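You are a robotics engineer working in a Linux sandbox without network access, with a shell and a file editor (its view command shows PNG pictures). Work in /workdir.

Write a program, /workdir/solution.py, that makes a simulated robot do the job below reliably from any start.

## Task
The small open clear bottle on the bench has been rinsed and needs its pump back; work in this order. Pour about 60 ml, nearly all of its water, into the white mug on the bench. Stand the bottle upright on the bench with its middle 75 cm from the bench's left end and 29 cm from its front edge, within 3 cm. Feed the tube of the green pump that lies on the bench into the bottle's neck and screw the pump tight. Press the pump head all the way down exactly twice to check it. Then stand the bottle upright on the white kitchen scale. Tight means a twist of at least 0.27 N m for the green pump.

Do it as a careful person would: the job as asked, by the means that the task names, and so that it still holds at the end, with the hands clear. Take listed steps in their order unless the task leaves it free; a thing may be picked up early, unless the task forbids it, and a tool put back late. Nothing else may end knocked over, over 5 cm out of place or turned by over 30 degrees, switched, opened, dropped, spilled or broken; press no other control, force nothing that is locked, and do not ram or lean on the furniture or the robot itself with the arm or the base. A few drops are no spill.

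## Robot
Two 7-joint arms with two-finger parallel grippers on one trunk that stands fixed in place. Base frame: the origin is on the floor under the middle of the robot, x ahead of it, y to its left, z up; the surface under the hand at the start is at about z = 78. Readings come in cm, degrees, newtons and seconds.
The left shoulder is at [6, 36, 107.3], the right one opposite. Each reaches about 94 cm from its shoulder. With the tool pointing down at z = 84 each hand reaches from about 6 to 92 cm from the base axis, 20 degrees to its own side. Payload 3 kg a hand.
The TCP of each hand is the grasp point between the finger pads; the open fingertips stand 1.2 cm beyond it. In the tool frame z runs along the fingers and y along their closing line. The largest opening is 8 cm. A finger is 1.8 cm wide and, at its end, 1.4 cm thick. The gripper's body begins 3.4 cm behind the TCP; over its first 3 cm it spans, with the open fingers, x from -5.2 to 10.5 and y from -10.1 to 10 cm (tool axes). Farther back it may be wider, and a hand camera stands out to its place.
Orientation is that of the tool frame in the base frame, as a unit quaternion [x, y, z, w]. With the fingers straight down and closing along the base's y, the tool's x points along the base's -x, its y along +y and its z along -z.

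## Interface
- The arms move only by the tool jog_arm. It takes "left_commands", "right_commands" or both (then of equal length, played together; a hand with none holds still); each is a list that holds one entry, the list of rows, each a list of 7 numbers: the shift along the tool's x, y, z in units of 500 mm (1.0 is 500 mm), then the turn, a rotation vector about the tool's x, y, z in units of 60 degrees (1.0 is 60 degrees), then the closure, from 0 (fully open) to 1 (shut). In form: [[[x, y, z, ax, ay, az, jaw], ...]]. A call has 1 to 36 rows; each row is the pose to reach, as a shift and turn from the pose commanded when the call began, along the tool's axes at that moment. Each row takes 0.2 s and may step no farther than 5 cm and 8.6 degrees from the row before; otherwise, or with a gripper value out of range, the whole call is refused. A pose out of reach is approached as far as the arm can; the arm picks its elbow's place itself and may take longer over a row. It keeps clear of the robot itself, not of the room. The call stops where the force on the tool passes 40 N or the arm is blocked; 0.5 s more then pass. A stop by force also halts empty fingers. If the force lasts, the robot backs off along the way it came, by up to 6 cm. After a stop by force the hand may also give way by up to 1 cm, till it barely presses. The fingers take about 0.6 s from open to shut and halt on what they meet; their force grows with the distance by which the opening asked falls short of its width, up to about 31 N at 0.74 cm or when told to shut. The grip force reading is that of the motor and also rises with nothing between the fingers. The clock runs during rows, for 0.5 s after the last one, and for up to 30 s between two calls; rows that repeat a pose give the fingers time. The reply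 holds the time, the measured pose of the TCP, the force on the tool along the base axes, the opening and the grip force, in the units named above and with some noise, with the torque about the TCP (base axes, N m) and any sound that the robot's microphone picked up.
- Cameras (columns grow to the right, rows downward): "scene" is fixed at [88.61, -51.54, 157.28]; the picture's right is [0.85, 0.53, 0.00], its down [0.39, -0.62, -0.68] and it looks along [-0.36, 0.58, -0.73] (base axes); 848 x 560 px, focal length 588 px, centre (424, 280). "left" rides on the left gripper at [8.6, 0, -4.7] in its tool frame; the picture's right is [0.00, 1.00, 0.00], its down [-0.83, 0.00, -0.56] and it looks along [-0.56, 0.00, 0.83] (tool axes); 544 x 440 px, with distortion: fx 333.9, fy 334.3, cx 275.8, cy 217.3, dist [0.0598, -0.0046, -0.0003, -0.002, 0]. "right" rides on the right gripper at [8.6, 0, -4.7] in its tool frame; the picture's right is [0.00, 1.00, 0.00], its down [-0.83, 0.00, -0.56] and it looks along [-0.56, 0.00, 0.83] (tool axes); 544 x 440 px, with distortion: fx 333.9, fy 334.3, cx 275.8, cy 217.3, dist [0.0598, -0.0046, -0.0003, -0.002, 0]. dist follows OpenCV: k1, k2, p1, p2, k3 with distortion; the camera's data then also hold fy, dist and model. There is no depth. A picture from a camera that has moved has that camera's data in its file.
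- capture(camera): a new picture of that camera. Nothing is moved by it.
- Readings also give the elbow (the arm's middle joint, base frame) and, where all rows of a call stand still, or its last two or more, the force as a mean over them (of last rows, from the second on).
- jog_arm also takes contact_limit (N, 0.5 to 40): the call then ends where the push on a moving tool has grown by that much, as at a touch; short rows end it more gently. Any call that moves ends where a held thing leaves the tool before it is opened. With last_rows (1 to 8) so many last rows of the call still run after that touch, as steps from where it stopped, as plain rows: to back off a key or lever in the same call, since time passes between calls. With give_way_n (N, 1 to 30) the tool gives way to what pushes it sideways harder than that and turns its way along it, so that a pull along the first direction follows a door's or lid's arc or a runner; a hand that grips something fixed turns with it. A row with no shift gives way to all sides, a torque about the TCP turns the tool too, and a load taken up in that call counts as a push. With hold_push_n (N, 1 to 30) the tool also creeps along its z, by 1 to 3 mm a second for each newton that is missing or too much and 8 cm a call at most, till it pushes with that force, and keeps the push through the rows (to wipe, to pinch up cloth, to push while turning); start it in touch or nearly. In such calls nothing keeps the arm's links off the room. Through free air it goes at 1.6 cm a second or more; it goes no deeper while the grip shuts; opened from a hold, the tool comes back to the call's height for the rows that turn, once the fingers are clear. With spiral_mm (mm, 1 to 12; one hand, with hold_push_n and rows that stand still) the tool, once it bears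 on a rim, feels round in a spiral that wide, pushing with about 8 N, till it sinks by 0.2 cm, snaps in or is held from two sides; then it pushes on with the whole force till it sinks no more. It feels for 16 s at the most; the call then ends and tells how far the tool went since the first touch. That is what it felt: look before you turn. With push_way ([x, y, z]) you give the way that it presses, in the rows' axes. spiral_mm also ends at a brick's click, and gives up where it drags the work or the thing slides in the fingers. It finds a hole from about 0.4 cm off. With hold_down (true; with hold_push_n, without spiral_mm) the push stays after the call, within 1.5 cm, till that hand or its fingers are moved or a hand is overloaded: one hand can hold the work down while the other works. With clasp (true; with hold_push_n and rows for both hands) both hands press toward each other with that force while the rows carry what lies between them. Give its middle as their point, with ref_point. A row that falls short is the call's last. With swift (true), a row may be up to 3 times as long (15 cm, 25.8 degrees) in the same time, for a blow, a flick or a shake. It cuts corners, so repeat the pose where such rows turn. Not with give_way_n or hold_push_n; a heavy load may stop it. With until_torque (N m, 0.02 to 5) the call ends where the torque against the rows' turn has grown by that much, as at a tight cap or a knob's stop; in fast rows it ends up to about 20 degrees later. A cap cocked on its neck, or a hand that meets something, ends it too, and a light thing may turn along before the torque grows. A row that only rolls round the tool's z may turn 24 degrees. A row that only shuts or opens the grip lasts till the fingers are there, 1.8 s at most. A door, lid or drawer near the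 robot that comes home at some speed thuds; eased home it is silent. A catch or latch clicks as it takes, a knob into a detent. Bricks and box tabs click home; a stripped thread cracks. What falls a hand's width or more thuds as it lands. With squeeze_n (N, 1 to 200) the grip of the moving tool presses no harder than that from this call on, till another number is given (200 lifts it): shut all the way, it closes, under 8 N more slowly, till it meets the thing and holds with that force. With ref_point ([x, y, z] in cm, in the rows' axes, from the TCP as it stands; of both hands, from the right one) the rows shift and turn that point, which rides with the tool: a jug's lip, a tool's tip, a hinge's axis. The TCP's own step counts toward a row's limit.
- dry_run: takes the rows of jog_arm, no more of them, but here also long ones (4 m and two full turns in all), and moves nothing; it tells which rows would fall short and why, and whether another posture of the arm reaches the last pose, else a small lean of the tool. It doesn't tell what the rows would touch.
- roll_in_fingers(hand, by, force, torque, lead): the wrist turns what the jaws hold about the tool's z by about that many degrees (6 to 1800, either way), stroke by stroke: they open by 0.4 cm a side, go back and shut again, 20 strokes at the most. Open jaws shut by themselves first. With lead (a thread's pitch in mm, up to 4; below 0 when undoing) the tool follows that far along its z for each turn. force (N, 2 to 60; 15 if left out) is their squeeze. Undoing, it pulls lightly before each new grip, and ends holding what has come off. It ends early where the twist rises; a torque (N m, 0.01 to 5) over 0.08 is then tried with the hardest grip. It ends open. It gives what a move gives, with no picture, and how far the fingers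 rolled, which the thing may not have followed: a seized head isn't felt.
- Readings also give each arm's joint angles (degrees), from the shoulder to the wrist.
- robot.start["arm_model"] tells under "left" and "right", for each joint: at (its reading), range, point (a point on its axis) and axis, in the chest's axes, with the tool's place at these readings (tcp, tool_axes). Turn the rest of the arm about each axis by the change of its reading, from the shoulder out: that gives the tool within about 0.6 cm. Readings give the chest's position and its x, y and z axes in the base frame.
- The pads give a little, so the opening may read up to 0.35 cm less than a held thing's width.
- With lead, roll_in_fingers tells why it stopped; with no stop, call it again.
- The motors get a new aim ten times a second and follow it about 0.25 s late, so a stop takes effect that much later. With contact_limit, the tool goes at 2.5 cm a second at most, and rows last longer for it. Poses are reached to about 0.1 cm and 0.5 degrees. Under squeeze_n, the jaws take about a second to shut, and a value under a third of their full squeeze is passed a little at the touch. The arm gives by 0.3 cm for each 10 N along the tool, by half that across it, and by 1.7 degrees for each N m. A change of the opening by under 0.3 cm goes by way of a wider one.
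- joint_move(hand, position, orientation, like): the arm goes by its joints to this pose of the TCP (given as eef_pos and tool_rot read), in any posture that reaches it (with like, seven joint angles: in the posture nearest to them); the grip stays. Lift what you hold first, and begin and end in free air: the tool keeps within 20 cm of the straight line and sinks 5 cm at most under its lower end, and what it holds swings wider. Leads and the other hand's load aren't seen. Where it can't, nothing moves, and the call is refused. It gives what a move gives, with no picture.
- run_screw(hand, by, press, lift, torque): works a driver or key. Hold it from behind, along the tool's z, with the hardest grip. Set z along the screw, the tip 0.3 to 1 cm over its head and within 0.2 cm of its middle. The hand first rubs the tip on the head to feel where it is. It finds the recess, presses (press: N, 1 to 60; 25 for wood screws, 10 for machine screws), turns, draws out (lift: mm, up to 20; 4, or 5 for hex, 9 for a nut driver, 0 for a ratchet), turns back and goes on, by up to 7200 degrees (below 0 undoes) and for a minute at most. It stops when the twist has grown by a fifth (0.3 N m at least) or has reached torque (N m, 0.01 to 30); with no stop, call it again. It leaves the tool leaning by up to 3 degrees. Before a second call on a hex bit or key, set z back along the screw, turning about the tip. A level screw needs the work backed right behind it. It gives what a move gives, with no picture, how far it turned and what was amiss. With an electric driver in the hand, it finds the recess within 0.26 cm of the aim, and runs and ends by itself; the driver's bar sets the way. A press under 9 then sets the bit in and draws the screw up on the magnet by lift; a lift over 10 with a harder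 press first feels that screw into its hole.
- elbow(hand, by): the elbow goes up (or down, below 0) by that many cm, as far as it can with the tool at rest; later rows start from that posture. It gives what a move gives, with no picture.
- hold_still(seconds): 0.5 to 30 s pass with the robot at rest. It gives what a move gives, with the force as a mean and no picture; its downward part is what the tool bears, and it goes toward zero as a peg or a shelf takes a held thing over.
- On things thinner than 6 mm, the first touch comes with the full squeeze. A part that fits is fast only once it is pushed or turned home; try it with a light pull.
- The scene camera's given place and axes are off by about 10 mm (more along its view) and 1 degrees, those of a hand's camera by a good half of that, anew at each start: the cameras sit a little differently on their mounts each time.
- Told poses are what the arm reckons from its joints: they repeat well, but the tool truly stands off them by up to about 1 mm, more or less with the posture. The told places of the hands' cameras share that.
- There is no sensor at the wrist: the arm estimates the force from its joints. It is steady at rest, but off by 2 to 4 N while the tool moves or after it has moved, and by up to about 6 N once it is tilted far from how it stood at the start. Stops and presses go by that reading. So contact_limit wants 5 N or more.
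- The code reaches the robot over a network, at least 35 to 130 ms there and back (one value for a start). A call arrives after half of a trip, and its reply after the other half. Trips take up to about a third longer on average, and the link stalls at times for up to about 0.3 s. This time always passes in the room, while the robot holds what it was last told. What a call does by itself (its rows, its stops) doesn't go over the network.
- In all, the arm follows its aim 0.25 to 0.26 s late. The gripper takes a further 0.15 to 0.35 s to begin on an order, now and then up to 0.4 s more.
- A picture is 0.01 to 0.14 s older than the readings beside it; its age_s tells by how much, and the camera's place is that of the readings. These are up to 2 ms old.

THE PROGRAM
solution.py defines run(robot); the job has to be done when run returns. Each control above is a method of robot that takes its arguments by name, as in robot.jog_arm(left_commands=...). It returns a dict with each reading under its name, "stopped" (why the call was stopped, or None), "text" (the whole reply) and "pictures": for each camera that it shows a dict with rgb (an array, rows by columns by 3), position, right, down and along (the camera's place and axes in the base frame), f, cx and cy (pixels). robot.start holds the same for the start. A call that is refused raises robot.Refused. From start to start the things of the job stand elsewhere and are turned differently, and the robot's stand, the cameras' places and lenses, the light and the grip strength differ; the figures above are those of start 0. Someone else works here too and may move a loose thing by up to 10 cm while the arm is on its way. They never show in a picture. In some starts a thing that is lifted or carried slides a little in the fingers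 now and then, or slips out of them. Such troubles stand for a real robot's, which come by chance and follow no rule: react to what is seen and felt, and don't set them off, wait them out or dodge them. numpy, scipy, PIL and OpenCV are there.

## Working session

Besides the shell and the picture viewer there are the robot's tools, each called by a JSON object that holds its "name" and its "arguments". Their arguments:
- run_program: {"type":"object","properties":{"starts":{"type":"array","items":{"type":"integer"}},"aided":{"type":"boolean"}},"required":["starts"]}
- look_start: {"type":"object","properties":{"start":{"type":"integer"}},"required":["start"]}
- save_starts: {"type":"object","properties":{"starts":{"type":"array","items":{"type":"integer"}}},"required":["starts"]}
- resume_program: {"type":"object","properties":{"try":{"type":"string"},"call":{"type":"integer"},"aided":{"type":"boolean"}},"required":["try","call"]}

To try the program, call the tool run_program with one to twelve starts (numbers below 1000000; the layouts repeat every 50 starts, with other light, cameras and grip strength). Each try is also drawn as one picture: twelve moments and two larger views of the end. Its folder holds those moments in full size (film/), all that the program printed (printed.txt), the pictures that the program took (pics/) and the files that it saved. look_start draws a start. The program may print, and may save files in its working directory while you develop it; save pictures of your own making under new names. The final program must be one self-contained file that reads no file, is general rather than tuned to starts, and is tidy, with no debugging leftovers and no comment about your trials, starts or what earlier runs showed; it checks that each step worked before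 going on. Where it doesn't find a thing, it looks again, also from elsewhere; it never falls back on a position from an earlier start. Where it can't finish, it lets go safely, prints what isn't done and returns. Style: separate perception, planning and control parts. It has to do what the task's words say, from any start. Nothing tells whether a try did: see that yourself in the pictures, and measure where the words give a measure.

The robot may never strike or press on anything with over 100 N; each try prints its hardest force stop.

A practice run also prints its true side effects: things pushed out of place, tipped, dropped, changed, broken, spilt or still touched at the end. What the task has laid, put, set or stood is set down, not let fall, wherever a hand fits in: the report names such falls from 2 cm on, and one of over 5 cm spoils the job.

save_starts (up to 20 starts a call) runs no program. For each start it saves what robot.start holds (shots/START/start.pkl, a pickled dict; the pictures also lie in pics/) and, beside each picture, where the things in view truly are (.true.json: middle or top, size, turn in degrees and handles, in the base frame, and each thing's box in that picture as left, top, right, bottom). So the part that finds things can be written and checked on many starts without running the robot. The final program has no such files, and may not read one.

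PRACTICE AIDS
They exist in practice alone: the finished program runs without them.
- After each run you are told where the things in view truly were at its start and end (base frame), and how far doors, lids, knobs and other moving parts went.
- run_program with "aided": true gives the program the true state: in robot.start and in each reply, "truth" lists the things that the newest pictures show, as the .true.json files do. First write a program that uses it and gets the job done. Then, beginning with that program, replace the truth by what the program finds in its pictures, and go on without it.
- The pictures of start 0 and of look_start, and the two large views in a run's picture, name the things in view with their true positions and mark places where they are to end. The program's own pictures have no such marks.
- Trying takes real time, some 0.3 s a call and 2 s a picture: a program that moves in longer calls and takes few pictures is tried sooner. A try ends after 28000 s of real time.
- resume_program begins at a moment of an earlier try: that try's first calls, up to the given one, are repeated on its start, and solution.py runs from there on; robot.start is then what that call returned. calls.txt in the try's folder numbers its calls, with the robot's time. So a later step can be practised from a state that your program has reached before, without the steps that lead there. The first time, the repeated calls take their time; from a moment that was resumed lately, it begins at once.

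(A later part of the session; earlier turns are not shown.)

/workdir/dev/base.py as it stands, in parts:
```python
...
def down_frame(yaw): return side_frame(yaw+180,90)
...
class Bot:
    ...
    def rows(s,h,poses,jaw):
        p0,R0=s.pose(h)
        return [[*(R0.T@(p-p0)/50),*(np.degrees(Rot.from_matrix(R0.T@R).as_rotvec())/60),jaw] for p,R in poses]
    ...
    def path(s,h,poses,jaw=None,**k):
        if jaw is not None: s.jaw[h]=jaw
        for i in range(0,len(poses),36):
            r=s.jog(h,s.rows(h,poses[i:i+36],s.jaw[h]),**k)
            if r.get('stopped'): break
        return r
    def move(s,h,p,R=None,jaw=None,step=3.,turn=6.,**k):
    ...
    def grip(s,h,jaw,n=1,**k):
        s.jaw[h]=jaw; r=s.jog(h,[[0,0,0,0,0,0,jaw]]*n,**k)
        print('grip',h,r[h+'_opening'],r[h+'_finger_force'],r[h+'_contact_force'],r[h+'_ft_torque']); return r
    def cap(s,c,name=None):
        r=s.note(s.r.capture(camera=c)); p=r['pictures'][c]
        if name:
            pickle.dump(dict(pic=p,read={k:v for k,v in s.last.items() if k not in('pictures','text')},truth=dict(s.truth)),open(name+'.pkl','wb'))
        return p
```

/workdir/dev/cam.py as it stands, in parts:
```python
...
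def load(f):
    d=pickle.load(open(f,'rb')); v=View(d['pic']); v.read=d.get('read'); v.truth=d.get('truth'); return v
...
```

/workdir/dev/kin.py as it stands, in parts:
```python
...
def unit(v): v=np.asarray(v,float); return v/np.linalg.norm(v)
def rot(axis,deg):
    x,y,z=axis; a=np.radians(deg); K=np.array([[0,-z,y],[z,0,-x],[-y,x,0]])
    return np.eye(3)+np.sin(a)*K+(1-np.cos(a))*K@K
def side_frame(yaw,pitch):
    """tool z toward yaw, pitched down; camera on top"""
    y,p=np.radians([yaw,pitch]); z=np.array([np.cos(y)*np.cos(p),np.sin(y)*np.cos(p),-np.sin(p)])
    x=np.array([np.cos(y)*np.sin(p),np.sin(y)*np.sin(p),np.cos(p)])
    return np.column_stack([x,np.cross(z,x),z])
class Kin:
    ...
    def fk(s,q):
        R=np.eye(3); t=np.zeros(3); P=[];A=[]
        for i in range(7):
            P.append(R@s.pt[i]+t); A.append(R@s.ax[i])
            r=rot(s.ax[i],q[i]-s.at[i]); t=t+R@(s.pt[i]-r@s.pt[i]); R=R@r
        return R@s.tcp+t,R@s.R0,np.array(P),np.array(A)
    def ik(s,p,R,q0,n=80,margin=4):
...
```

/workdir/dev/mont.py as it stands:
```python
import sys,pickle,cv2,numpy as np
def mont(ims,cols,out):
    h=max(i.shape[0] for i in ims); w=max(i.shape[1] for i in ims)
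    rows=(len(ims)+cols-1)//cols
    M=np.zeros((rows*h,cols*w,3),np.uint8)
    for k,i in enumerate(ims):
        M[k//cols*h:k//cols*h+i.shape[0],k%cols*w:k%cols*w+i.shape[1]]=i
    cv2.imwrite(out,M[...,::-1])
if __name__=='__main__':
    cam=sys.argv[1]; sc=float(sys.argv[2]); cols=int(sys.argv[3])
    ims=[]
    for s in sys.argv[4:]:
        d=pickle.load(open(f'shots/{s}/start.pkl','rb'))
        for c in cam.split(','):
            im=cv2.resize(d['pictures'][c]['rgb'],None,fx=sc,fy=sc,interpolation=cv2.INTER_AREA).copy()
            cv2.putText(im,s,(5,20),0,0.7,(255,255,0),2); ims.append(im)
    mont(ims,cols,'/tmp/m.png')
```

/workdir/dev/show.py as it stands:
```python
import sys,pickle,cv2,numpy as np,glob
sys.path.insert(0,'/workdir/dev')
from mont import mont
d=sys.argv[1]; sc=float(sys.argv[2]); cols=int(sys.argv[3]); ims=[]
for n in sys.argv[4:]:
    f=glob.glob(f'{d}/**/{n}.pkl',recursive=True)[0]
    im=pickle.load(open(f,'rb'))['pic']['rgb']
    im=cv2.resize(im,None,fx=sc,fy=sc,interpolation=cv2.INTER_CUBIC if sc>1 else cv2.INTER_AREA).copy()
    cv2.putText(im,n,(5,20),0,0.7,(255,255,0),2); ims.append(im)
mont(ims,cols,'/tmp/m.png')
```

View /tmp/m.png

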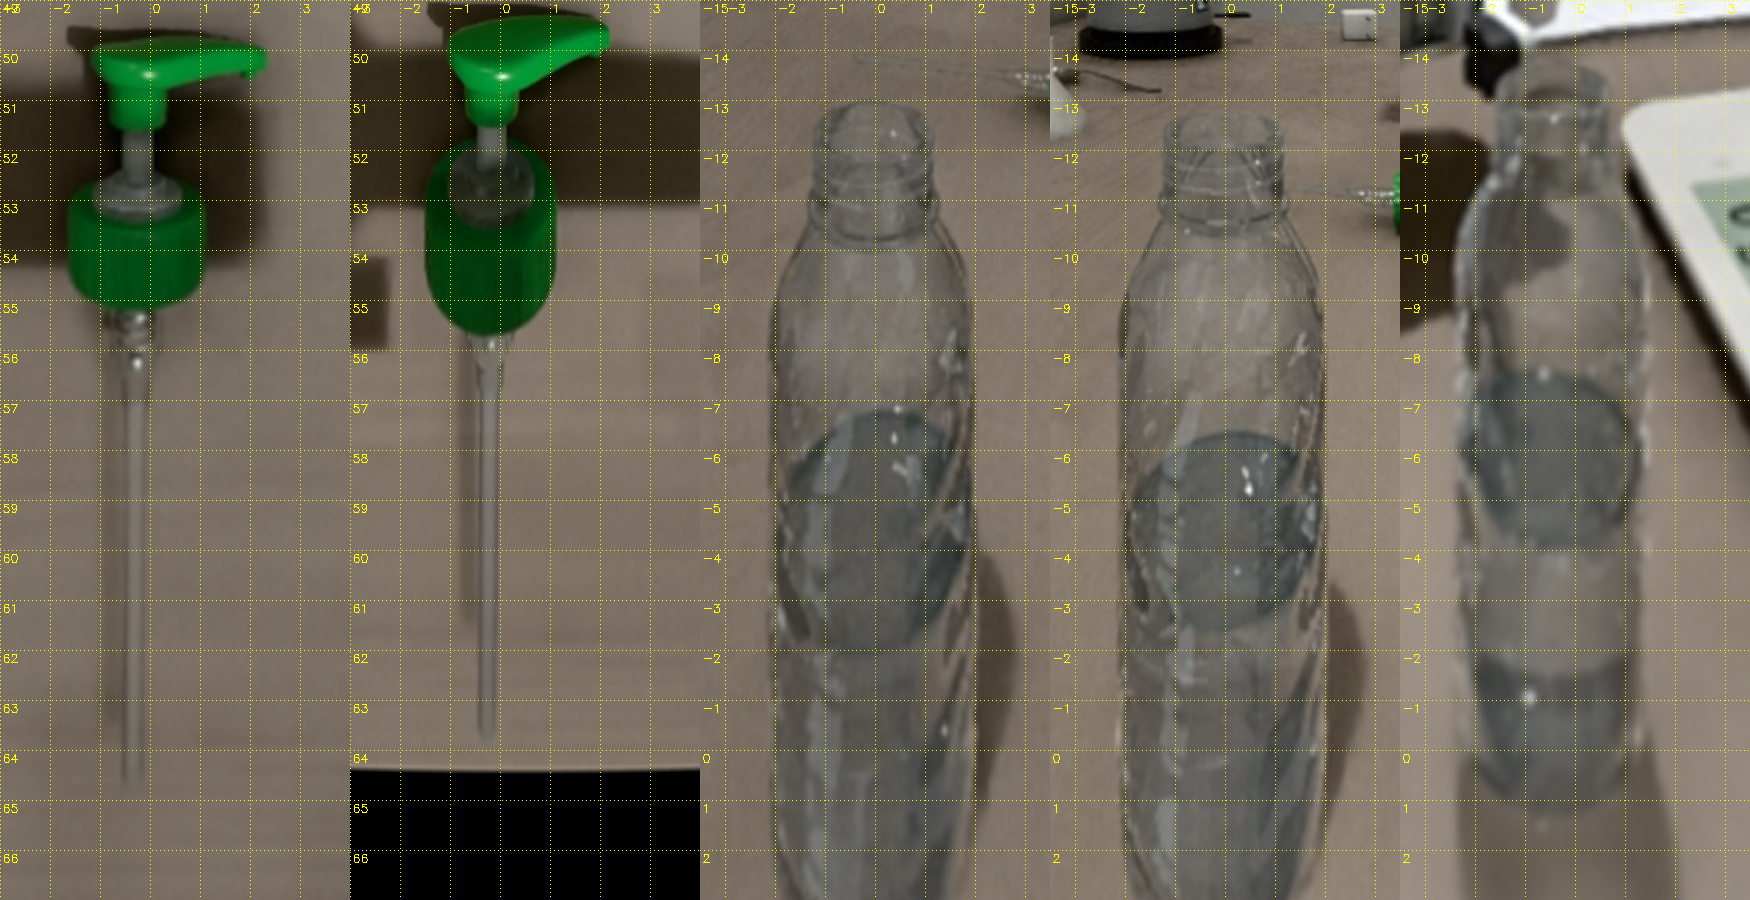

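```bash
cd /workdir; cat > dev/pourk.py <<'E'
import sys; sys.path.insert(0,'dev')
from kin import *
np.set_printoptions(precision=0,suppress=True,linewidth=200)
d=pickle.load(open('shots/0/start.pkl','rb')); k=Kin(d,'left'); Z=np.array([0,0,1.])
def follow(q,poses):
    p0,R0,_,_=k.fk(q); worst=99; 
    for p,R in poses:
        rv=Rot.from_matrix(R0.T@R).as_rotvec(); n=int(max(1,np.linalg.norm(p-p0)/4,np.degrees(np.linalg.norm(rv))/8))+1
        for i in range(1,n+1):
            q2=k.ik(p0+(p-p0)*i/n,R0@Rot.from_rotvec(rv*i/n).as_matrix(),q,n=25,margin=1)
            if q2 is None: return None,0
            q=q2; worst=min(worst,np.minimum(q-k.lim[:,0],k.lim[:,1]-q).min())
        p0,R0=p,R
    return q,worst
g=np.array([60,12,85.5]); P=10
q0,_=follow(k.at,[(g+[0,10,15],side_frame(-70,P)),(g,side_frame(-70,P)),(g+[0,0,12],side_frame(-70,P))])
print(q0)
u=np.array([np.cos(np.radians(P)),0,-np.sin(np.radians(P))])
for mug in ([75,-4],[80,3],[88,2],[90,-1],[93,12],[96,0],[75,-20],[70,10]):
    v=np.array(mug)-[6,36]; beta=np.degrees(np.arctan2(v[1],v[0])); print('mug',mug,'D %.0f beta %.0f'%(np.linalg.norm(v),beta))
    for phi in (15,25,35,45,60):
        row=[]
        for dl in (-45,-30,-15,0,15,30):
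            poses=[]
            for rho in (45,70,95,120,135):
                R=side_frame(beta+dl,phi)@rot(Z,rho); a=R@u; dn=unit(-Z+a*a[2]); h=unit(a*[1,1,0])
                lip=np.r_[mug,90.5+max(0,80-rho)*.2]-1.2*h
                poses.append((lip-5.3*a-1.1*dn,R))
            q,w=follow(q0,poses); row.append('%3.0f'%w if q is not None else '  -')
        print('  phi',phi,*row,'tilt %.0f'%np.degrees(np.arccos(a[2])))
E
time python3 dev/pourk.py
```

```text
[  8.  14.   2. 132. 110.  65.  32.]
mug [75, -4] D 80 beta -30
  phi 15  40  44  21   -   -   - tilt 129
  phi 25  41  47  40   6   -   - tilt 124
  phi 35  41  47  47  32   1   - tilt 118
  phi 45  41  46  47  33   -   - tilt 112
  phi 60  35  41  31  10   -   - tilt 101
mug [80, 3] D 81 beta -24
  phi 15  37  44  22   -   -   - tilt 129
  phi 25  38  44  42  10   -   - tilt 124
  phi 35  38  44  46  32   -   - tilt 118
  phi 45  37  43  46  36  11   - tilt 112
  phi 60   -  37  31  11   -   - tilt 101
mug [88, 2] D 89 beta -23
  phi 15   -   -  25   7   -   - tilt 129
  phi 25   -   -  23  22   -   - tilt 124
  phi 35   -   -   -  26   -   - tilt 118
  phi 45   -   -   -   -   -   - tilt 112
  phi 60   -   -   -   -   -   - tilt 101
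mug [90, -1] D 92 beta -24
  phi 15   -   -   -   -   -   - tilt 129
  phi 25   -   -   -   -   9   - tilt 124
  phi 35   -   -   -   -   -   - tilt 118
  phi 45   -   -   -   -   -   - tilt 112
  phi 60   -   -   -   -   -   - tilt 101
mug [93, 12] D 90 beta -15
  phi 15   -   -   -   -   -   - tilt 129
  phi 25   -   -   -  10  12   - tilt 124
  phi 35   -   -   -   -   5   - tilt 118
  phi 45   -   -   -   -   -   - tilt 112
  phi 60   -   -   -   -   -   - tilt 101
mug [96, 0] D 97 beta -22
  phi 15   -   -   -   -   -   - tilt 129
  phi 25   -   -   -   -   -   - tilt 124
  phi 35   -   -   -   -   -   - tilt 118
  phi 45   -   -   -   -   -   - tilt 112
  phi 60   -   -   -   -   -   - tilt 101
mug [75, -20] D 89 beta -39
  phi 15   -   -  24   7   -   - tilt 129
  phi 25   -   -  23  23   -   - tilt 124
  phi 35   -   -   -  26   -   - tilt 118
  phi 45   -   -   -   -   -   - tilt 112
  phi 60   -   -   -   -   -   - tilt 101
mug [70, 10] D 69 beta -22
  phi 15  46  38  17   -   -   - tilt 129
  phi 25  47  45  27   -   -   - tilt 124
  phi 35  46  45  43  11   -   - tilt 118
  phi 45  46  45  43  30  11   1 tilt 112
  phi 60  45  45  40  14   -   - tilt 101
real	0m2.727s
user	0m2.796s
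sys	0m0.064s
```

```bash
cd /workdir; cat > dev/pourk2.py <<'E'
exec(open('dev/pourk.py').read().split('g=np.array')[0])
g=np.array([60,12,84.5]); P=8
q0,_=follow(k.at,[(g+[0,10,15],side_frame(-70,P)),(g,side_frame(-70,P)),(g+[0,0,12],side_frame(-70,P))])
u=np.array([np.cos(np.radians(P)),0,-np.sin(np.radians(P))])
for mug in ([80,3],[88,2],[90,-1],[93,12],[93,-1],[95,0]):
    v=np.array(mug)-[6,36]; beta=np.degrees(np.arctan2(v[1],v[0])); print('mug',mug,'D %.0f beta %.0f'%(np.linalg.norm(v),beta))
    for phi in (10,18,25,35):
        row=[]
        for dl in (-15,0,10,20,30,40,50):
            poses=[(np.r_[np.array(mug)-unit(v)*18,102],side_frame(beta-10,50)@rot(Z,20))]
            for rho in (55,75,95,110,125):
                R=side_frame(beta+dl,phi+max(0,75-rho)*.7)@rot(Z,rho); a=R@u; dn=unit(-Z+a*a[2]); h=unit(a*[1,1,0])
                lip=np.r_[mug,90.5+max(0,80-rho)*.2]-1.5*h
                poses.append((lip-6.3*a-1.1*dn,R))
            q,w=follow(q0,poses); row.append('%3.0f'%w if q is not None else '  -')
        print('  phi',phi,*row,'tilt %.0f'%np.degrees(np.arccos(a[2])))
E
time python3 dev/pourk2.py
```

```text
mug [80, 3] D 81 beta -24
  phi 10  13   -   -   -   -   -   - tilt 122
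  phi 18  13   -   -   -   1   -   - tilt 120
  phi 25  13   2   -   3   1   -   - tilt 117
  phi 35  13  13   9   1   -   -   - tilt 113
mug [88, 2] D 89 beta -23
  phi 10   7   7   -   7   -   -   - tilt 122
  phi 18   7   7   7   1   -   -   - tilt 120
  phi 25   7   7   7   1   -   -   - tilt 117
  phi 35   -   7   4   -   -   -   - tilt 113
mug [90, -1] D 92 beta -24
  phi 10   -   -   -   -   -   -   - tilt 122
  phi 18   -   -   -   -   -   -   - tilt 120
  phi 25   -   -   -   -   -   -   - tilt 117
  phi 35   -   -   -   -   -   -   - tilt 113
mug [93, 12] D 90 beta -15
  phi 10   -   -   7   1   -   -   - tilt 122
  phi 18   -   7   7   1   -   -   - tilt 120
  phi 25   -   7   7   -   -   -   - tilt 117
  phi 35   -   -   4   -   -   -   - tilt 113
mug [93, -1] D 95 beta -23
  phi 10   -   -   -   -   -   -   - tilt 122
  phi 18   -   -   -   -   -   -   - tilt 120
  phi 25   -   -   -   -   -   -   - tilt 117
  phi 35   -   -   -   -   -   -   - tilt 113
mug [95, 0] D 96 beta -22
  phi 10   -   -   -   -   -   -   - tilt 122
  phi 18   -   -   -   -   -   -   - tilt 120
  phi 25   -   -   -   -   -   -   - tilt 117
  phi 35   -   -   -   -   -   -   - tilt 113
real	0m2.240s
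user	0m2.434s
sys	0m0.008s
```

```bash
cd /workdir; cat > dev/pourk3.py <<'E'
exec(open('dev/pourk.py').read().split('g=np.array')[0])
from scipy.optimize import minimize
P=8; u=np.array([np.cos(np.radians(P)),0,-np.sin(np.radians(P))])
rng=np.random.default_rng(0)
def lip(q):
    p,R,Pj,A=k.fk(q); a=R@u; dn=unit(-Z+a*a[2]); h=unit(a*[1,1,0]); return p+6.3*a+1.1*dn+1.5*h,a,p,R,Pj
for th in (60,90,115):
  for pm in (0,15,30):
    res=[]
    for t in range(12):
        q0=np.clip(np.array([20,80,0,30,0,0,0])+rng.normal(size=7)*[10,10,30,10,70,20,100],k.lim[:,0]+10,k.lim[:,1]-10)
        f=lambda q:-np.linalg.norm(lip(q)[0][:2]-[6,36])+2e-4*q[2]**2
        cons=[dict(type='eq',fun=lambda q:[lip(q)[0][2]-90.5-max(0,80-th)*.2,30*(lip(q)[1][2]-np.cos(np.radians(th)))]),
              dict(type='ineq',fun=lambda q:[30*(-lip(q)[3][2,2]-np.sin(np.radians(pm)))])]
        r=minimize(f,q0,constraints=cons,bounds=k.lim+[10,-10],method='SLSQP',options=dict(maxiter=150))
        if r.success:
            l,a,p,R,Pj=lip(r.x); be=np.degrees(np.arctan2(l[1]-36,l[0]-6))
            res.append((r.fun,r.x,np.degrees(np.arctan2(R[1,2],R[0,2]))-be,np.degrees(np.arcsin(-R[2,2])),np.degrees(np.arctan2(a[1],a[0]))-be,Pj[4][2]))
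    res.sort(key=lambda r:r[0]); seen=[]
    for r in res:
        if any(np.abs(r[1][4:]-s[4:]).max()<40 for s in seen): continue
        seen.append(r[1]); print(th,pm,'D %.1f'%-r[0],r[1][1:],'delta %.0f phi %.0f az %.0f wristz %.0f'%r[2:])
        if len(seen)>2: break
E
time python3 dev/pourk3.py
```

```text
60 0 D 97.3 [  82.   11.   25.   40.   33. -186.] delta -34 phi 34 az 44 wristz 101
60 0 D 95.2 [ 81.  13.  31. 112.  34. 109.] delta -32 phi -0 az 68 wristz 98
60 0 D 94.9 [ 82. -28.  30.  41.  20. 109.] delta 5 phi 39 az -70 wristz 99
60 15 D 97.3 [  82.   11.   25.   40.   33. -186.] delta -34 phi 34 az 44 wristz 101
60 15 D 97.3 [  82.  -11.   25.  -40.   33. -174.] delta 34 phi 34 az -44 wristz 101
60 15 D 94.9 [ 82. -28.  30.  41.  20. 109.] delta 5 phi 39 az -70 wristz 99
60 30 D 97.3 [  82.   11.   25.   40.   33. -186.] delta -34 phi 34 az 44 wristz 101
60 30 D 97.3 [  82.  -11.   25.  -40.   33. -174.] delta 34 phi 34 az -44 wristz 101
60 30 D 94.9 [ 82. -28.  30.  41.  20. 109.] delta 5 phi 39 az -70 wristz 99
90 0 D 96.1 [  85.   -2.   24.   98.   41. -195.] delta -41 phi 10 az 57 wristz 98
90 0 D 96.1 [  85.    2.   24.  -98.   41. -165.] delta 41 phi 10 az -57 wristz 98
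90 0 D 93.6 [ 86. -41.  29.  22.  18. 109.] delta 20 phi 35 az -80 wristz 97
90 15 D 96.1 [  84.    1.   24.   87.   39. -188.] delta -41 phi 15 az 57 wristz 98
90 15 D 93.6 [ 86. -41.  29.  22.  18. 109.] delta 20 phi 35 az -80 wristz 97
90 15 D 89.9 [ 77.  40.  34. 123.  -1. 109.] delta -14 phi 15 az 84 wristz 105
90 30 D 95.5 [  82.   10.   25.   52.   37. -163.] delta -41 phi 30 az 58 wristz 100
90 30 D 93.6 [ 86. -41.  29.  22.  18. 109.] delta 20 phi 35 az -80 wristz 97
90 30 D 85.7 [ 71.  18.  41. 102. -23. -25.] delta 14 phi 30 az -85 wristz 105
115 0 D 95.7 [  84.   -7.   24.  118.   43. -182.] delta -38 phi -0 az 61 wristz 98
115 0 D 93.0 [ 88. -50.  27.   6.  17. 109.] delta 27 phi 26 az -87 wristz 98
115 0 D 90.2 [  89.  -70.   35. -154.   15. -199.] delta -5 phi 0 az 94 wristz 100
115 15 D 95.0 [  82.    2.   24.   84.   38. -158.] delta -40 phi 15 az 66 wristz 101
115 15 D 94.9 [  80.    0.   28.  -88.   39. -199.] delta 41 phi 15 az -66 wristz 101
115 15 D 93.0 [ 88. -50.  27.   6.  17. 109.] delta 27 phi 26 az -87 wristz 98
115 30 D 93.4 [  81.   10.   25.   50.   37. -129.] delta -40 phi 30 az 77 wristz 102
115 30 D 92.9 [ 85. -39.  26.  -6.  23. 109.] delta 29 phi 30 az -87 wristz 100
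115 30 D 83.3 [  68.  -18.   41. -111.  -23.   65.] delta -12 phi 30 az 105 wristz 108
real	0m17.990s
user	0m18.129s
sys	0m0.036s
```

```bash
cd /workdir; cat > dev/pourk4.py <<'E'
exec(open('dev/pourk.py').read().split('g=np.array')[0])
P=8; u=np.array([np.cos(np.radians(P)),0,-np.sin(np.radians(P))])
def box(xr,yr,zr,s=1.5):
    g=[np.linspace(a,b,int((b-a)/s)+2) for a,b in(xr,yr,zr)]
    return np.stack(np.meshgrid(*g),-1).reshape(-1,3)
HAND=np.vstack([box((-1,1),(-3.4,3.4),(-1,1.2)),box((-1.1,1.1),(-4.5,4.5),(-3.4,-1)),box((-2.3,2.3),(-10.1,10.1),(-6,-3.4)),box((-3.2,3.2),(-10.1,10.1),(-10,-6)),box((-5.2,-2),(-2.3,2.3),(-8,-3.4)),box((7,10.5),(-1.5,1.5),(-7,-3.4)),box((-5,5),(-5,5),(-20,-10),3)])
def clear(p,R,mug):
    W=p+HAND@R.T; r=np.linalg.norm(W[:,:2]-mug,axis=1)
    f=lambda rr,zz:np.hypot(np.maximum(r-rr,0),np.maximum(W[:,2]-zz,0)).min()
    return f(3.9,87.5),f(7.8,86.5),W[:,2].min()
def orient(tilt,az,spin):
    # bottle axis by tilt/az; tool z pitched by spin
    return rot(Z,az)@rot([0,1,0],tilt)@rot(Z,spin)@side_frame(0,P)
g=np.array([60,12,84.5])
for gy in (20,35,50):
  q0,w=follow(k.at,[(g+[-8,-5,20],side_frame(90,90)),(g+[-8,-5,15],side_frame(gy+30,50)),(g+[-8,-5,5],side_frame(gy,P)),(g,side_frame(gy,P)),(g+[0,0,12],side_frame(gy,P))]); print(gy,q0,w)
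q0,w=follow(k.at,[(g+[-8,-5,20],side_frame(90,90)),(g+[-8,-5,15],side_frame(65,50)),(g+[-8,-5,5],side_frame(35,P)),(g,side_frame(35,P)),(g+[0,0,12],side_frame(35,P))])
for mug in ([70,10],[80,3],[88,2],[90,-1],[93,-1]):
    v=np.array(mug)-[6,36]; beta=np.degrees(np.arctan2(v[1],v[0])); print('mug',mug,'D %.0f beta %.0f'%(np.linalg.norm(v),beta))
    for spin in (85,75,65,55):
        row=[]
        for az in (-80,-70,-60,-50,-40):
            poses=[];cl=[]
            for th in (45,70,85,100,115):
                R=orient(th,beta+az,spin); a=R@u; dn=unit(-Z+a*a[2]); h=unit(a*[1,1,0])
                lip=np.r_[mug,91+max(0,95-th)*.15]-1.5*h
                poses.append((lip-6.3*a-1.1*dn,R)); cl.append(clear(*poses[-1],mug))
            q,w=follow(q0,poses); row.append('%3.0f'%w if q is not None else '  -')
        print('  spin',spin,*row,'clear',np.round(np.min(cl,0),1).tolist(),q)
E
time python3 dev/pourk4.py
```

```text
20 [  33.   16.    5.  133. -115.   68.  -29.] 39.1627450546776
35 [ 38.  21.   4. 126. -98.  77. -34.] 47.95717574995396
50 [ 40.  27.   4. 116. -83.  87. -37.] 52.526370243724855
mug [70, 10] D 69 beta -22
  spin 85   -  12  28  42  49 clear [0.4, 0.0, 83.0] [  39.   30.   -5.  117. -103.   78. -147.]
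  spin 75   -   2  20  36  48 clear [1.7, 0.0, 83.9] [  37.   29.   -3.  115.  -95.   72. -154.]
  spin 65   -   -  10  29  46 clear [2.1, 0.3, 85.0] [  35.   27.   -3.  113.  -85.   68. -163.]
  spin 55   -   -   -  21  37 clear [2.4, 1.7, 86.3] [  35.   27.   -4.  110.  -73.   65. -172.]
mug [80, 3] D 81 beta -24
  spin 85   -  17  33  47  52 clear [0.4, 0.0, 83.0] [  38.   46.   -5.   90. -102.   72. -157.]
  spin 75   -   8  28  43  43 clear [1.7, 0.0, 83.9] [  35.   45.   -3.   87.  -92.   70. -166.]
  spin 65   -   -  22  36  34 clear [2.1, 0.3, 85.0] [  33.   45.   -1.   83.  -82.   69. -175.]
  spin 55   -   -   -  24  25 clear [2.4, 1.7, 86.3] [  32.   46.    1.   79.  -71.   70. -184.]
mug [88, 2] D 89 beta -23
  spin 85   6  26  41  42  38 clear [0.4, 0.0, 83.0] [  33.   61.   -4.   64.  -99.   69. -168.]
  spin 75   -  22  38  36  31 clear [1.7, 0.0, 83.9] [  31.   61.   -1.   60.  -90.   69. -178.]
  spin 65   -   -  26  24  22 clear [2.1, 0.3, 85.0] [  29.   63.    3.   53.  -80.   71. -187.]
  spin 55   -   -  11  12  10 clear [2.4, 1.7, 86.3] [  29.   69.    5.   41.  -71.   76. -199.]
mug [90, -1] D 92 beta -24
  spin 85  16  31  37  35  29 clear [0.4, 0.0, 83.0] [  33.   70.   -3.   49.  -98.   69. -175.]
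  spin 75   6  27  34  29  23 clear [1.7, 0.0, 83.9] [  31.   73.    2.   41.  -89.   70. -186.]
  spin 65   -  20  19  16   - clear [2.1, 0.3, 85.0] None
  spin 55   -   2   3   -   - clear [2.4, 1.7, 86.3] None
mug [93, -1] D 95 beta -23
  spin 85   -  25  27  24   - clear [0.4, 0.0, 83.0] None
  spin 75   -  20  24   -   - clear [1.7, 0.0, 83.9] None
  spin 65   -   5   -   -   - clear [2.1, 0.3, 85.0] None
  spin 55   -   -   -   -   - clear [2.4, 1.7, 86.3] None
real	0m1.557s
user	0m1.667s
sys	0m0.032s
```

```bash
cd /workdir; cat > dev/e2.py <<'E'
def bearing(h,p):
    return np.degrees(np.arctan2(p[1]-(36 if h=='left' else -36),p[0]-6))
def tr(b,n):
    t=b.truth[n]; print('  TRUE',n,{k:v for k,v in t.items() if k not in('name','size','box')})
def run(robot):
    b=Bot(robot); T=b.truth
    bot=np.array(T['clear bottle']['centre']); m=T['mug']; ya=np.radians(m['yaw'])
    mug=np.array(m['centre'][:2]); print(m)
    bench=np.array(T['bench']['top']); goal=bench+[-22,5,0]
    h='left' if np.hypot(*(mug-[6,36]))<np.hypot(*(mug-[6,-36])) else 'right'; o='left' if h=='right' else 'right'
    s=1 if h=='left' else -1; P=8
    b.move(o,[50,-s*40,118],down_frame(0))
    g=np.r_[bot[:2],84.5]; gy=bearing(h,g)+s*58; R=side_frame(gy,P); d=unit(R[:,2]*[1,1,0])
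    b.move(h,g-9*d+[0,0,22],side_frame(gy+s*55,90))
    b.move(h,g-9*d+[0,0,14],side_frame(gy+s*25,50))
    b.move(h,g-9*d+[0,0,1.5],R); b.cap(h,'a1')
    b.move(h,g-.3*d,R,step=1.5); b.cap(h,'a2')
    b.grip(h,1,squeeze_n=20); b.cap(h,'a3'); tr(b,'clear bottle')
    b.move(h,g+[0,0,10],R); b.cap('scene','a4'); tr(b,'clear bottle')
    u=np.array([np.cos(np.radians(P)),0,-np.sin(np.radians(P))]); be=bearing(h,mug)
    def pose(th):
        R=rot(Z,be-s*56)@rot(Y,th)@rot(Z,s*np.interp(th,[45,115],[55,73]))@side_frame(0,P)
        a=R@u; dn=unit(-Z+a*a[2]); hh=unit(a*[1,1,0])
        lip=np.r_[mug,np.interp(th,[45,75,90,115],[98,94,92.3,90.5])]-1.3*hh
        return lip-6.3*a-1.1*dn-.3*R[:,2],R
    b.move(h,*pose(45)); b.cap('scene','a5'); b.cap(h,'a6')
    for t0,t1 in((45,70),(70,80),(80,90),(90,100),(100,115)):
        r=b.path(h,[pose(t) for t in np.linspace(t0,t1,11)[1:]]); p,R1=b.pose(h)
        print(t1,p-pose(t1)[0],r[h+'_joint angles'],r['t'],r[h+'_opening'],r['text'][-200:] if 'sound' in r['text'] else '')
        b.cap('scene',f's{t1}'); b.cap(h,f'h{t1}'); tr(b,'clear bottle'); tr(b,'mug')
    b.r.hold_still(seconds=2)
    b.path(h,[pose(t) for t in np.linspace(115,45,15)[1:]])
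    R=side_frame(bearing(h,goal)+s*58,P); d=unit(R[:,2]*[1,1,0])
    b.move(h,goal+[0,0,17]-.3*d,R); b.move(h,goal+[0,0,7.5]-.3*d,R)
    r=b.move(h,goal+[0,0,5.5]-.3*d,R,step=.2,contact_limit=6); print(r['text'])
    b.cap('scene','a7'); tr(b,'clear bottle')
    b.grip(h,0); b.move(h,b.pose(h)[0]-9*d+[0,0,1]); b.cap(h,'a8'); tr(b,'clear bottle')
E
cat dev/base.py dev/e2.py > solution.py
```

```text
(no output)
```

{"name": "run_program", "arguments": {"starts": [0], "aided": true}}

```text
start 0: the program ran to its end; ended at 48 s after 38 calls; force stops 0; side effects: none; picture: runs/004_start0/film.png
truly, at the start (base frame, cm): clear bottle middle [55.2, 7.1, 84.4], turned -89.0 degrees; mug middle [87.0, -10.4, 82.7], turned -81.0 degrees; bench top [83.0, -10.0, 78.0], turned -90.0 degrees; green pump head middle [51.0, -19.5, 79.2], slid to -0.0 (shut 0.0, open 1.1); kitchen scale pan top [74.8, 18.0, 79.8], turned -90.0 degrees; kitchen scale tare button middle [64.4, 12.5, 79.9], slid to -0.0 (shut 0.0, open 0.2); green pump middle [59.5, -20.0, 79.4], turned -90.0 degrees; kitchen scale middle [73.0, 18.0, 78.9], turned -90.0 degrees
truly, at the end (base frame, cm): clear bottle middle [61.1, -4.9, 84.4], turned -101.0 degrees; mug middle [87.0, -10.4, 82.7], turned -81.0 degrees; bench top [83.0, -10.0, 78.0], turned -90.0 degrees; green pump head middle [51.0, -19.5, 79.2], slid to -0.0 (shut 0.0, open 1.1); kitchen scale pan top [74.8, 18.0, 79.8], turned -90.0 degrees; kitchen scale tare button middle [64.4, 12.5, 79.9], slid to -0.0 (shut 0.0, open 0.2); green pump middle [59.5, -20.0, 79.4], turned -90.0 degrees; kitchen scale middle [73.0, 18.0, 78.9], turned -90.0 degrees; small funnel middle [83.0, -29.0, 81.6], turned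 -90.0 degrees
truly, parts that move: green pump head slides from 0 (shut) to 11 (open) mm: -0 at the start, -0 to -0 on the way, -0 at the end; kitchen scale tare button slides from 0 (shut) to 2 (open) mm: -0 at the start, -0 to -0 on the way, -0 at the end
2.3, -37.4, 83.8, -78.7, 28.6, -156.9] 30.4 4.65 
  TRUE clear bottle {'centre': [84.9, -17.6, 93.7], 'yaw': -5.0, 'tilt': 100, 'foot_top_z': [89.5, 97.9]}
  TRUE mug {'centre': [87.0, -10.4, 82.7], 'yaw': -81.0, 'tilt': 0, 'foot_top_z': [78.0, 87.5], 'handles': [[87.8, -15.7, 83.5]]}
115 [-0.02  0.08  0.02] [48.4, 55.4, -39.2, 81.8, -81.8, 35.6, -165.1] 33.1 4.65 
  TRUE clear bottle {'centre': [85.1, -16.7, 94.2], 'yaw': 15.0, 'tilt': 115, 'foot_top_z': [88.7, 99.7]}
  TRUE mug {'centre': [87.0, -10.4, 82.7], 'yaw': -81.0, 'tilt': 0, 'foot_top_z': [78.0, 87.5], 'handles': [[87.8, -15.7, 83.5]]}
move right t=41.9 at [60.68 -4.9  94.92] err [-0.06 -0.04 -0.08] 0.2 q [49.3, 27.0, -3.9, 118.3, -97.4, 73.3, -34.5] F [0.3, 2.0, 4.2]
move right t=43.2 at [60.78 -4.8  85.54] err [0.04 0.06 0.04] 0.2 q [49.2, 39.6, -3.6, 113.1, -98.8, 74.1, -26.7] F [0.4, 0.5, 3.6]
STOP right stopped in row 8 (right hand): the force on the tool changed by as much as was asked; the commanded pose now lies on the row's line, as far along as the tool got
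move right t=45.3 at [60.76 -4.81 84.61] err [0.02 0.05 1.11] 0.1 q [49.2, 40.9, -3.6, 112.4, -98.8, 74.1, -26.3] F [-1.0, 2.0, 5.3]
t: 45.3
left_eef_pos: [50.01, 39.97, 117.95]
left_tool_rot: [0.0, 1.0, 0.0, 0.0]
left_contact_force: [0.2, 2.4, -1.7]
left_ft_torque: [-0.24, 0.12, 0.03]
left_opening: 8.01
left_finger_force: 0.0
left_joint angles: [2.8, -21.6, -6.8, 125.1, -2.6, 76.4, -2.9]
left_elbow: [2.0, 37.2, 139.7]
right_eef_pos: [60.76, -4.81, 84.61]
right_tool_rot: [0.731, -0.187, 0.636, 0.162]
right_contact_force: [-1.0, 2.0, 5.3]
right_ft_torque: [0.23, 0.56, -0.3]
right_opening: 4.65
right_finger_force: 17.8
right_joint angles: [49.2, 40.9, -3.6, 112.4, -98.8, 74.1, -26.3]
right_elbow: [24.0, -16.01, 125.8]
right joints allow a turn about the tool's z of: [140.0, -180.0]
chest position: [-0.0, -0.0, 107.29]
chest axes: [[1.0, 0.0, 0.0], [0.0, 1.0, 0.0], [0.0, 0.0, 1.0]]
stopped in row 8 (right hand): the force on the tool changed by as much as was asked; the commanded pose now lies on the row's line, as far along as the tool got
  TRUE clear bottle {'centre': [61.1, -5.0, 84.4], 'yaw': -101.0, 'tilt': 0, 'foot_top_z': [78.0, 90.8]}
grip right 8.01 0.1 [-0.9, 2.1, 4.3] [0.26, 0.44, -0.31]
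move right t=47.9 at [52.89 -0.61 85.64] err [ 0.04 -0.11  0.03] 0.0 q [55.0, 37.5, 0.9, 116.8, -91.8, 80.9, -26.0] F [-0.3, 0.3, 4.3]
  TRUE clear bottle {'centre': [61.1, -4.9, 84.4], 'yaw': -101.0, 'tilt': 0, 'foot_top_z': [78.0, 90.8]}
```

```bash
cd /workdir; head -32 runs/004_start0/printed.txt | cut -c1-220; python3 dev/show.py runs/004_start0 0.72 5 a1 a2 a3 a6 h70 h80 h90 h100 h115 a8; cp /tmp/m.png /tmp/m1.png; python3 dev/show.py runs/004_start0 0.7 3 a4 s70 s90 s100 s115 a7; cp /tmp/m.png /tmp/m2.png
```

```text
{'name': 'mug', 'centre': [87.0, -10.4, 82.7], 'size': [11.6, 7.8, 9.5], 'yaw': -81.0, 'tilt': 0, 'foot_top_z': [78.0, 87.5], 'handles': [[87.8, -15.7, 83.5]]}
move left t=2.0 at [ 50.06  39.99 118.06] err [ 0.06 -0.01  0.06] 0.1 q [2.8, -21.6, -6.9, 125.0, -2.4, 76.4, -3.0] F [-0.1, 0.0, 0.2]
move right t=6.3 at [ 46.59   9.72 106.53] err [0.01 0.02 0.03] 0.2 q [29.1, 12.0, 20.9, 104.8, -4.9, 64.1, -56.6] F [0.3, 0.9, 0.4]
move right t=8.7 at [46.64  9.71 98.46] err [ 0.06  0.01 -0.04] 0.4 q [42.5, 22.1, 18.2, 105.3, -48.3, 72.3, -54.8] F [0.0, 2.1, 1.7]
move right t=11.0 at [46.57  9.7  86.01] err [-0.01  0.    0.01] 0.2 q [59.3, 39.5, 7.7, 112.9, -95.5, 83.6, -28.3] F [-0.4, 1.2, 3.6]
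move right t=12.8 at [54.86  7.22 84.47] err [-0.05  0.03 -0.03] 0.3 q [54.3, 43.4, 3.2, 107.9, -101.9, 77.2, -28.9] F [-0.6, 1.3, 2.3]
grip right 4.68 18.3 [-0.4, -0.1, 5.9] [0.19, 0.38, -0.11]
  TRUE clear bottle {'centre': [55.2, 7.1, 84.4], 'yaw': -89.0, 'tilt': 0, 'foot_top_z': [78.0, 90.8]}
move right t=16.4 at [55.29  7.07 94.44] err [ 0.09 -0.03 -0.06] 0.3 q [53.2, 30.3, 3.5, 113.4, -100.0, 74.6, -36.4] F [-1.1, 2.1, 1.9]
  TRUE clear bottle {'centre': [55.6, 7.0, 94.3], 'yaw': -89.0, 'tilt': 1, 'foot_top_z': [87.8, 100.7]}
move right t=19.7 at [ 84.83 -16.63  94.61] err [-0.06  0.05  0.14] 0.3 q [22.8, 48.0, -18.0, 73.4, -126.1, -1.1, -81.4] F [-1.2, 0.8, 0.0]
70 [ 0.07 -0.07 -0.01] [39.9, 50.0, -37.7, 84.6, -80.2, 7.4, -132.8] 22.4 4.68 
  TRUE clear bottle {'centre': [84.9, -17.9, 93.5], 'yaw': -35.0, 'tilt': 70, 'foot_top_z': [88.4, 98.6]}
  TRUE mug {'centre': [87.0, -10.4, 82.7], 'yaw': -81.0, 'tilt': 0, 'foot_top_z': [78.0, 87.5], 'handles': [[87.8, -15.7, 83.5]]}
80 [-0.04  0.09 -0.03] [41.8, 50.1, -37.2, 85.3, -79.2, 15.2, -141.8] 25.0 4.68 
  TRUE clear bottle {'centre': [84.8, -17.8, 93.4], 'yaw': -27.0, 'tilt': 80, 'foot_top_z': [89.2, 97.5]}
  TRUE mug {'centre': [87.0, -10.4, 82.7], 'yaw': -81.0, 'tilt': 0, 'foot_top_z': [78.0, 87.5], 'handles': [[87.8, -15.7, 83.5]]}
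90 [ 0.03 -0.03  0.02] [43.9, 51.2, -37.6, 84.7, -79.5, 22.1, -148.8] 27.7 4.68 
  TRUE clear bottle {'centre': [84.9, -17.9, 93.4], 'yaw': -16.0, 'tilt': 90, 'foot_top_z': [90.3, 96.6]}
  TRUE mug {'centre': [87.0, -10.4, 82.7], 'yaw': -81.0, 'tilt': 0, 'foot_top_z': [78.0, 87.5], 'handles': [[87.8, -15.7, 83.5]]}
100 [-0.03 -0.02 -0.03] [45.4, 52.3, -37.4, 83.8, -78.7, 28.6, -156.9] 30.4 4.65 
  TRUE clear bottle {'centre': [84.9, -17.6, 93.7], 'yaw': -5.0, 'tilt': 100, 'foot_top_z': [89.5, 97.9]}
  TRUE mug {'centre': [87.0, -10.4, 82.7], 'yaw': -81.0, 'tilt': 0, 'foot_top_z': [78.0, 87.5], 'handles': [[87.8, -15.7, 83.5]]}
115 [-0.02  0.08  0.02] [48.4, 55.4, -39.2, 81.8, -81.8, 35.6, -165.1] 33.1 4.65 
  TRUE clear bottle {'centre': [85.1, -16.7, 94.2], 'yaw': 15.0, 'tilt': 115, 'foot_top_z': [88.7, 99.7]}
  TRUE mug {'centre': [87.0, -10.4, 82.7], 'yaw': -81.0, 'tilt': 0, 'foot_top_z': [78.0, 87.5], 'handles': [[87.8, -15.7, 83.5]]}
move right t=41.9 at [60.68 -4.9  94.92] err [-0.06 -0.04 -0.08] 0.2 q [49.3, 27.0, -3.9, 118.3, -97.4, 73.3, -34.5] F [0.3, 2.0, 4.2]
move right t=43.2 at [60.78 -4.8  85.54] err [0.04 0.06 0.04] 0.2 q [49.2, 39.6, -3.6, 113.1, -98.8, 74.1, -26.7] F [0.4, 0.5, 3.6]
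STOP right stopped in row 8 (right hand): the force on the tool changed by as much as was asked; the commanded pose now lies on the row's line, as far along as the tool got
move right t=45.3 at [60.76 -4.81 84.61] err [0.02 0.05 1.11] 0.1 q [49.2, 40.9, -3.6, 112.4, -98.8, 74.1, -26.3] F [-1.0, 2.0, 5.3]
t: 45.3
left_eef_pos: [50.01, 39.97, 117.95]
```

View /tmp/m1.png

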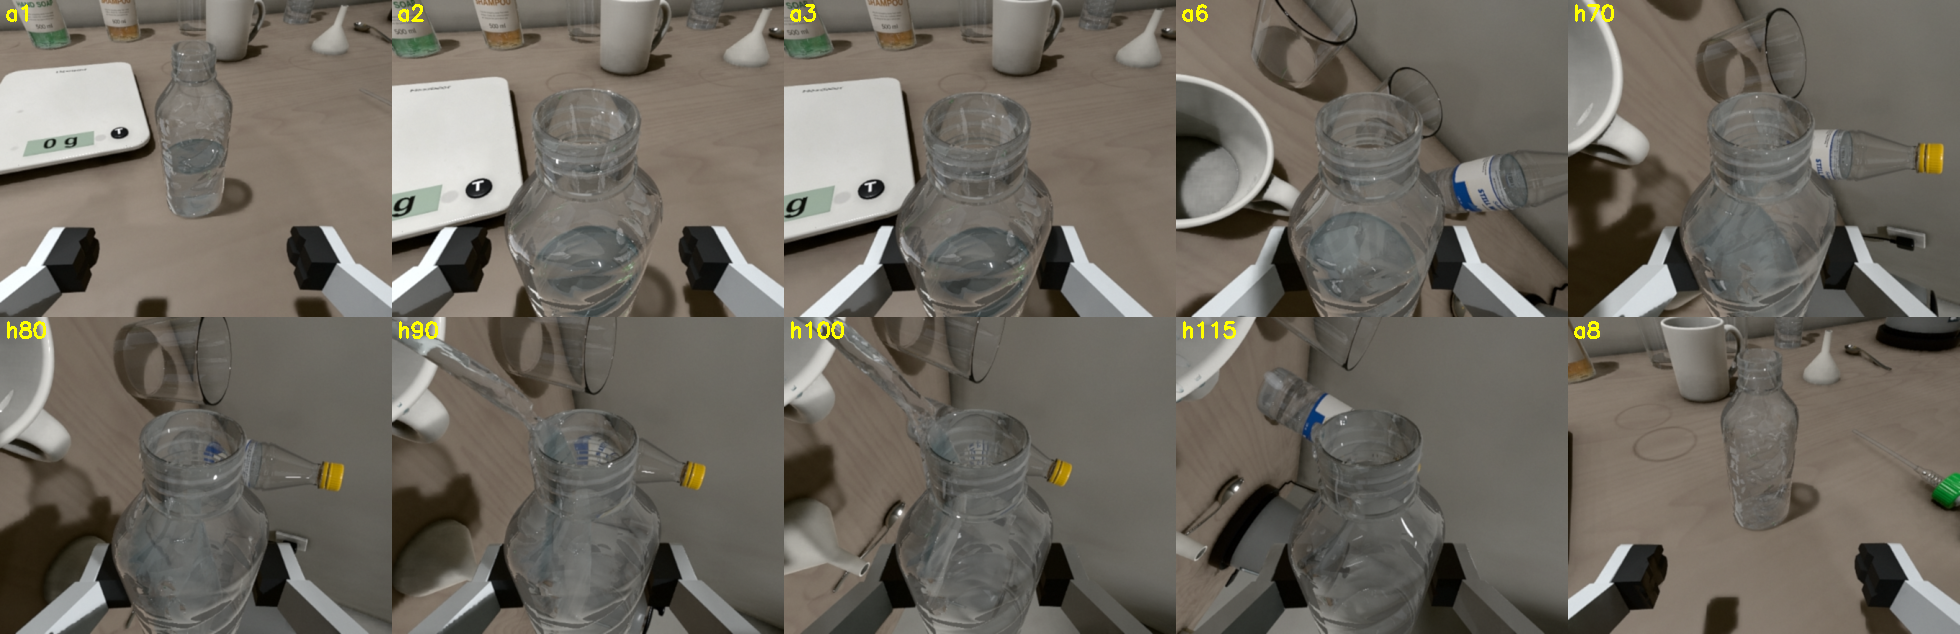

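View /tmp/m2.png

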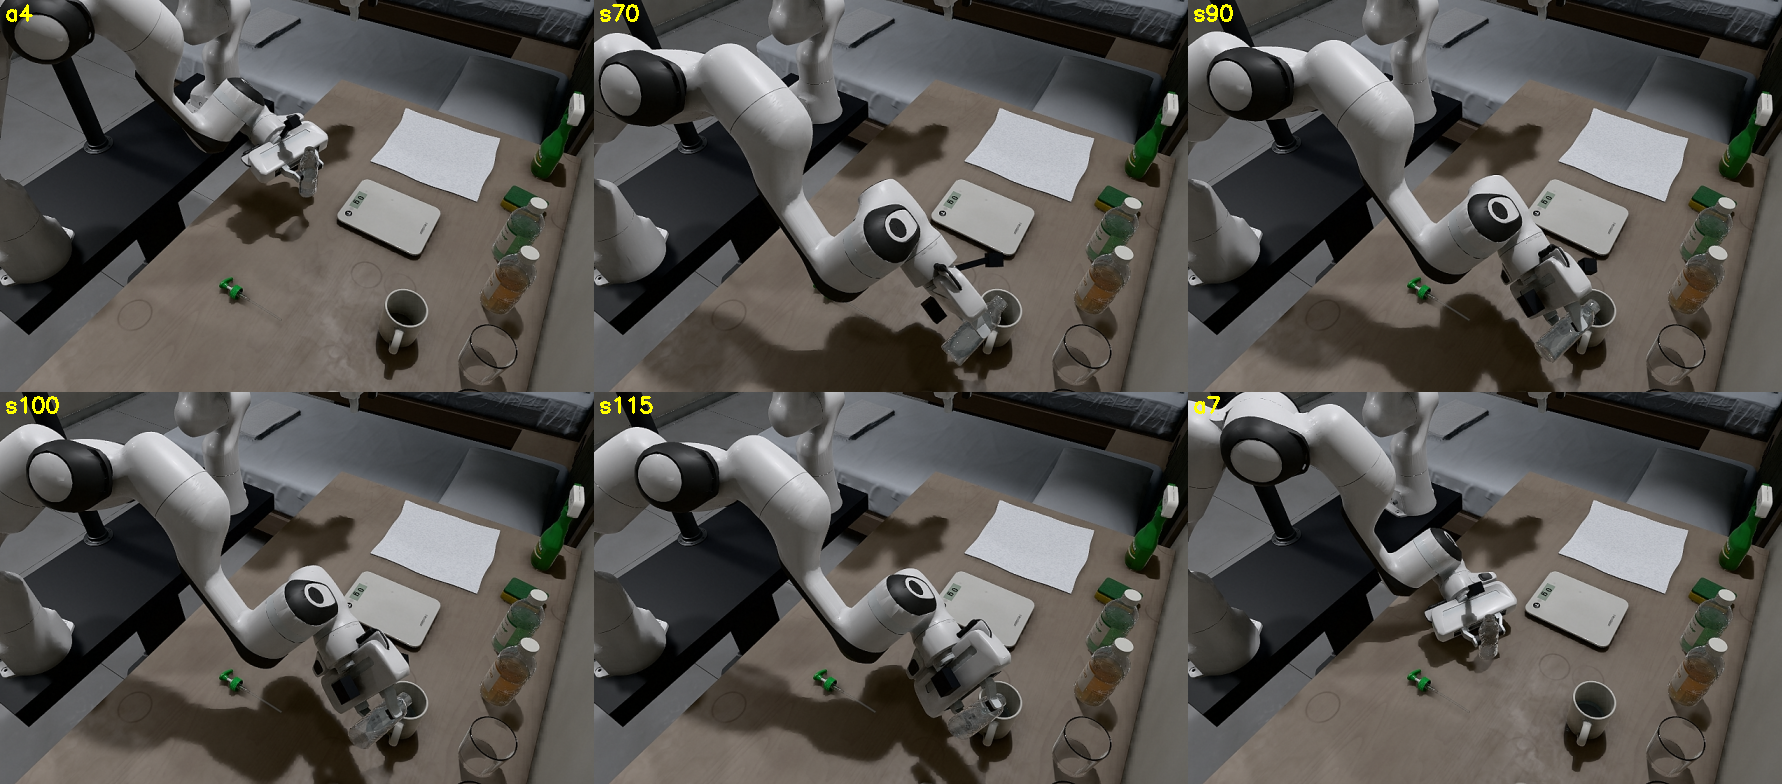

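```bash
cd /workdir; cat > dev/e3.py <<'E'
def bearing(h,p):
    return np.degrees(np.arctan2(p[1]-(36 if h=='left' else -36),p[0]-6))
def tr(b,*ns):
    for n in ns:
        t=b.truth.get(n,{}); print('  TRUE',n,{k:v for k,v in t.items() if k not in('name','size','box','moves','shut_open')})
def run(robot):
    b=Bot(robot); T=b.truth; h='right'
    p,R=b.pose(h); gy=np.degrees(np.arctan2(R[1,2],R[0,2]))
    b.move(h,p+[0,0,12],side_frame(gy-25,50))
    b.move(h,p+[0,-8,18],side_frame(gy-55,90))
    col=np.array([54.15,-20,79.4]); PP=14
    R=side_frame(180,90+PP)
    b.move(h,col+[0,0,15],R); b.cap(h,'c0')
    b.move(h,col+[0,0,4],R,jaw=.3); b.cap(h,'c1')
    b.move(h,col+[0,0,0.25],R,step=1); b.cap(h,'c2')
    b.grip(h,1,squeeze_n=200); b.cap(h,'c3'); tr(b,'green pump','green pump head')
    b.move(h,col+[0,0,12],R); b.cap(h,'c4'); tr(b,'green pump','green pump head')
    bot=np.array([61.1,-4.9,78])
    b.move(h,[58,-22,103],side_frame(100,70)); 
    b.move(h,[58,-22,103],side_frame(70,PP)); b.cap(h,'c5'); tr(b,'green pump','green pump head')
    L='left'; RL=side_frame(-60,0); d=RL[:,2]
    b.move(L,bot-10*d+[0,0,25],side_frame(-100,70))
    b.move(L,bot-10*d+[0,0,12],RL); b.cap(L,'d0')
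    b.move(h,bot+[0,0,26],side_frame(70,PP)); b.cap(L,'d1')
    b.move(L,bot-12*d+[0,0,20],RL); b.cap(L,'d2');b.cap('scene','d3')
    b.move(L,bot-10*d+[0,0,6.2],RL); b.cap(L,'d4')
    b.move(L,bot-.4*d+[0,0,6.2],RL,step=1.5); b.cap(L,'d5')
    b.grip(L,1,squeeze_n=200); b.cap(L,'d6'); b.cap(h,'d7'); b.cap('scene','d8');tr(b,'clear bottle','green pump','green pump head')
    for yaw in (40,50,60,70,90,110,130,140):
        print(yaw,b.r.dry_run(right_commands=[b.rows(h,[(bot+[0,0,26],side_frame(yaw,PP)),(bot+[0,0,12.3],side_frame(yaw,PP))],1)])['text'])
E
cat dev/base.py dev/e3.py > solution.py
```

```text
(no output)
```

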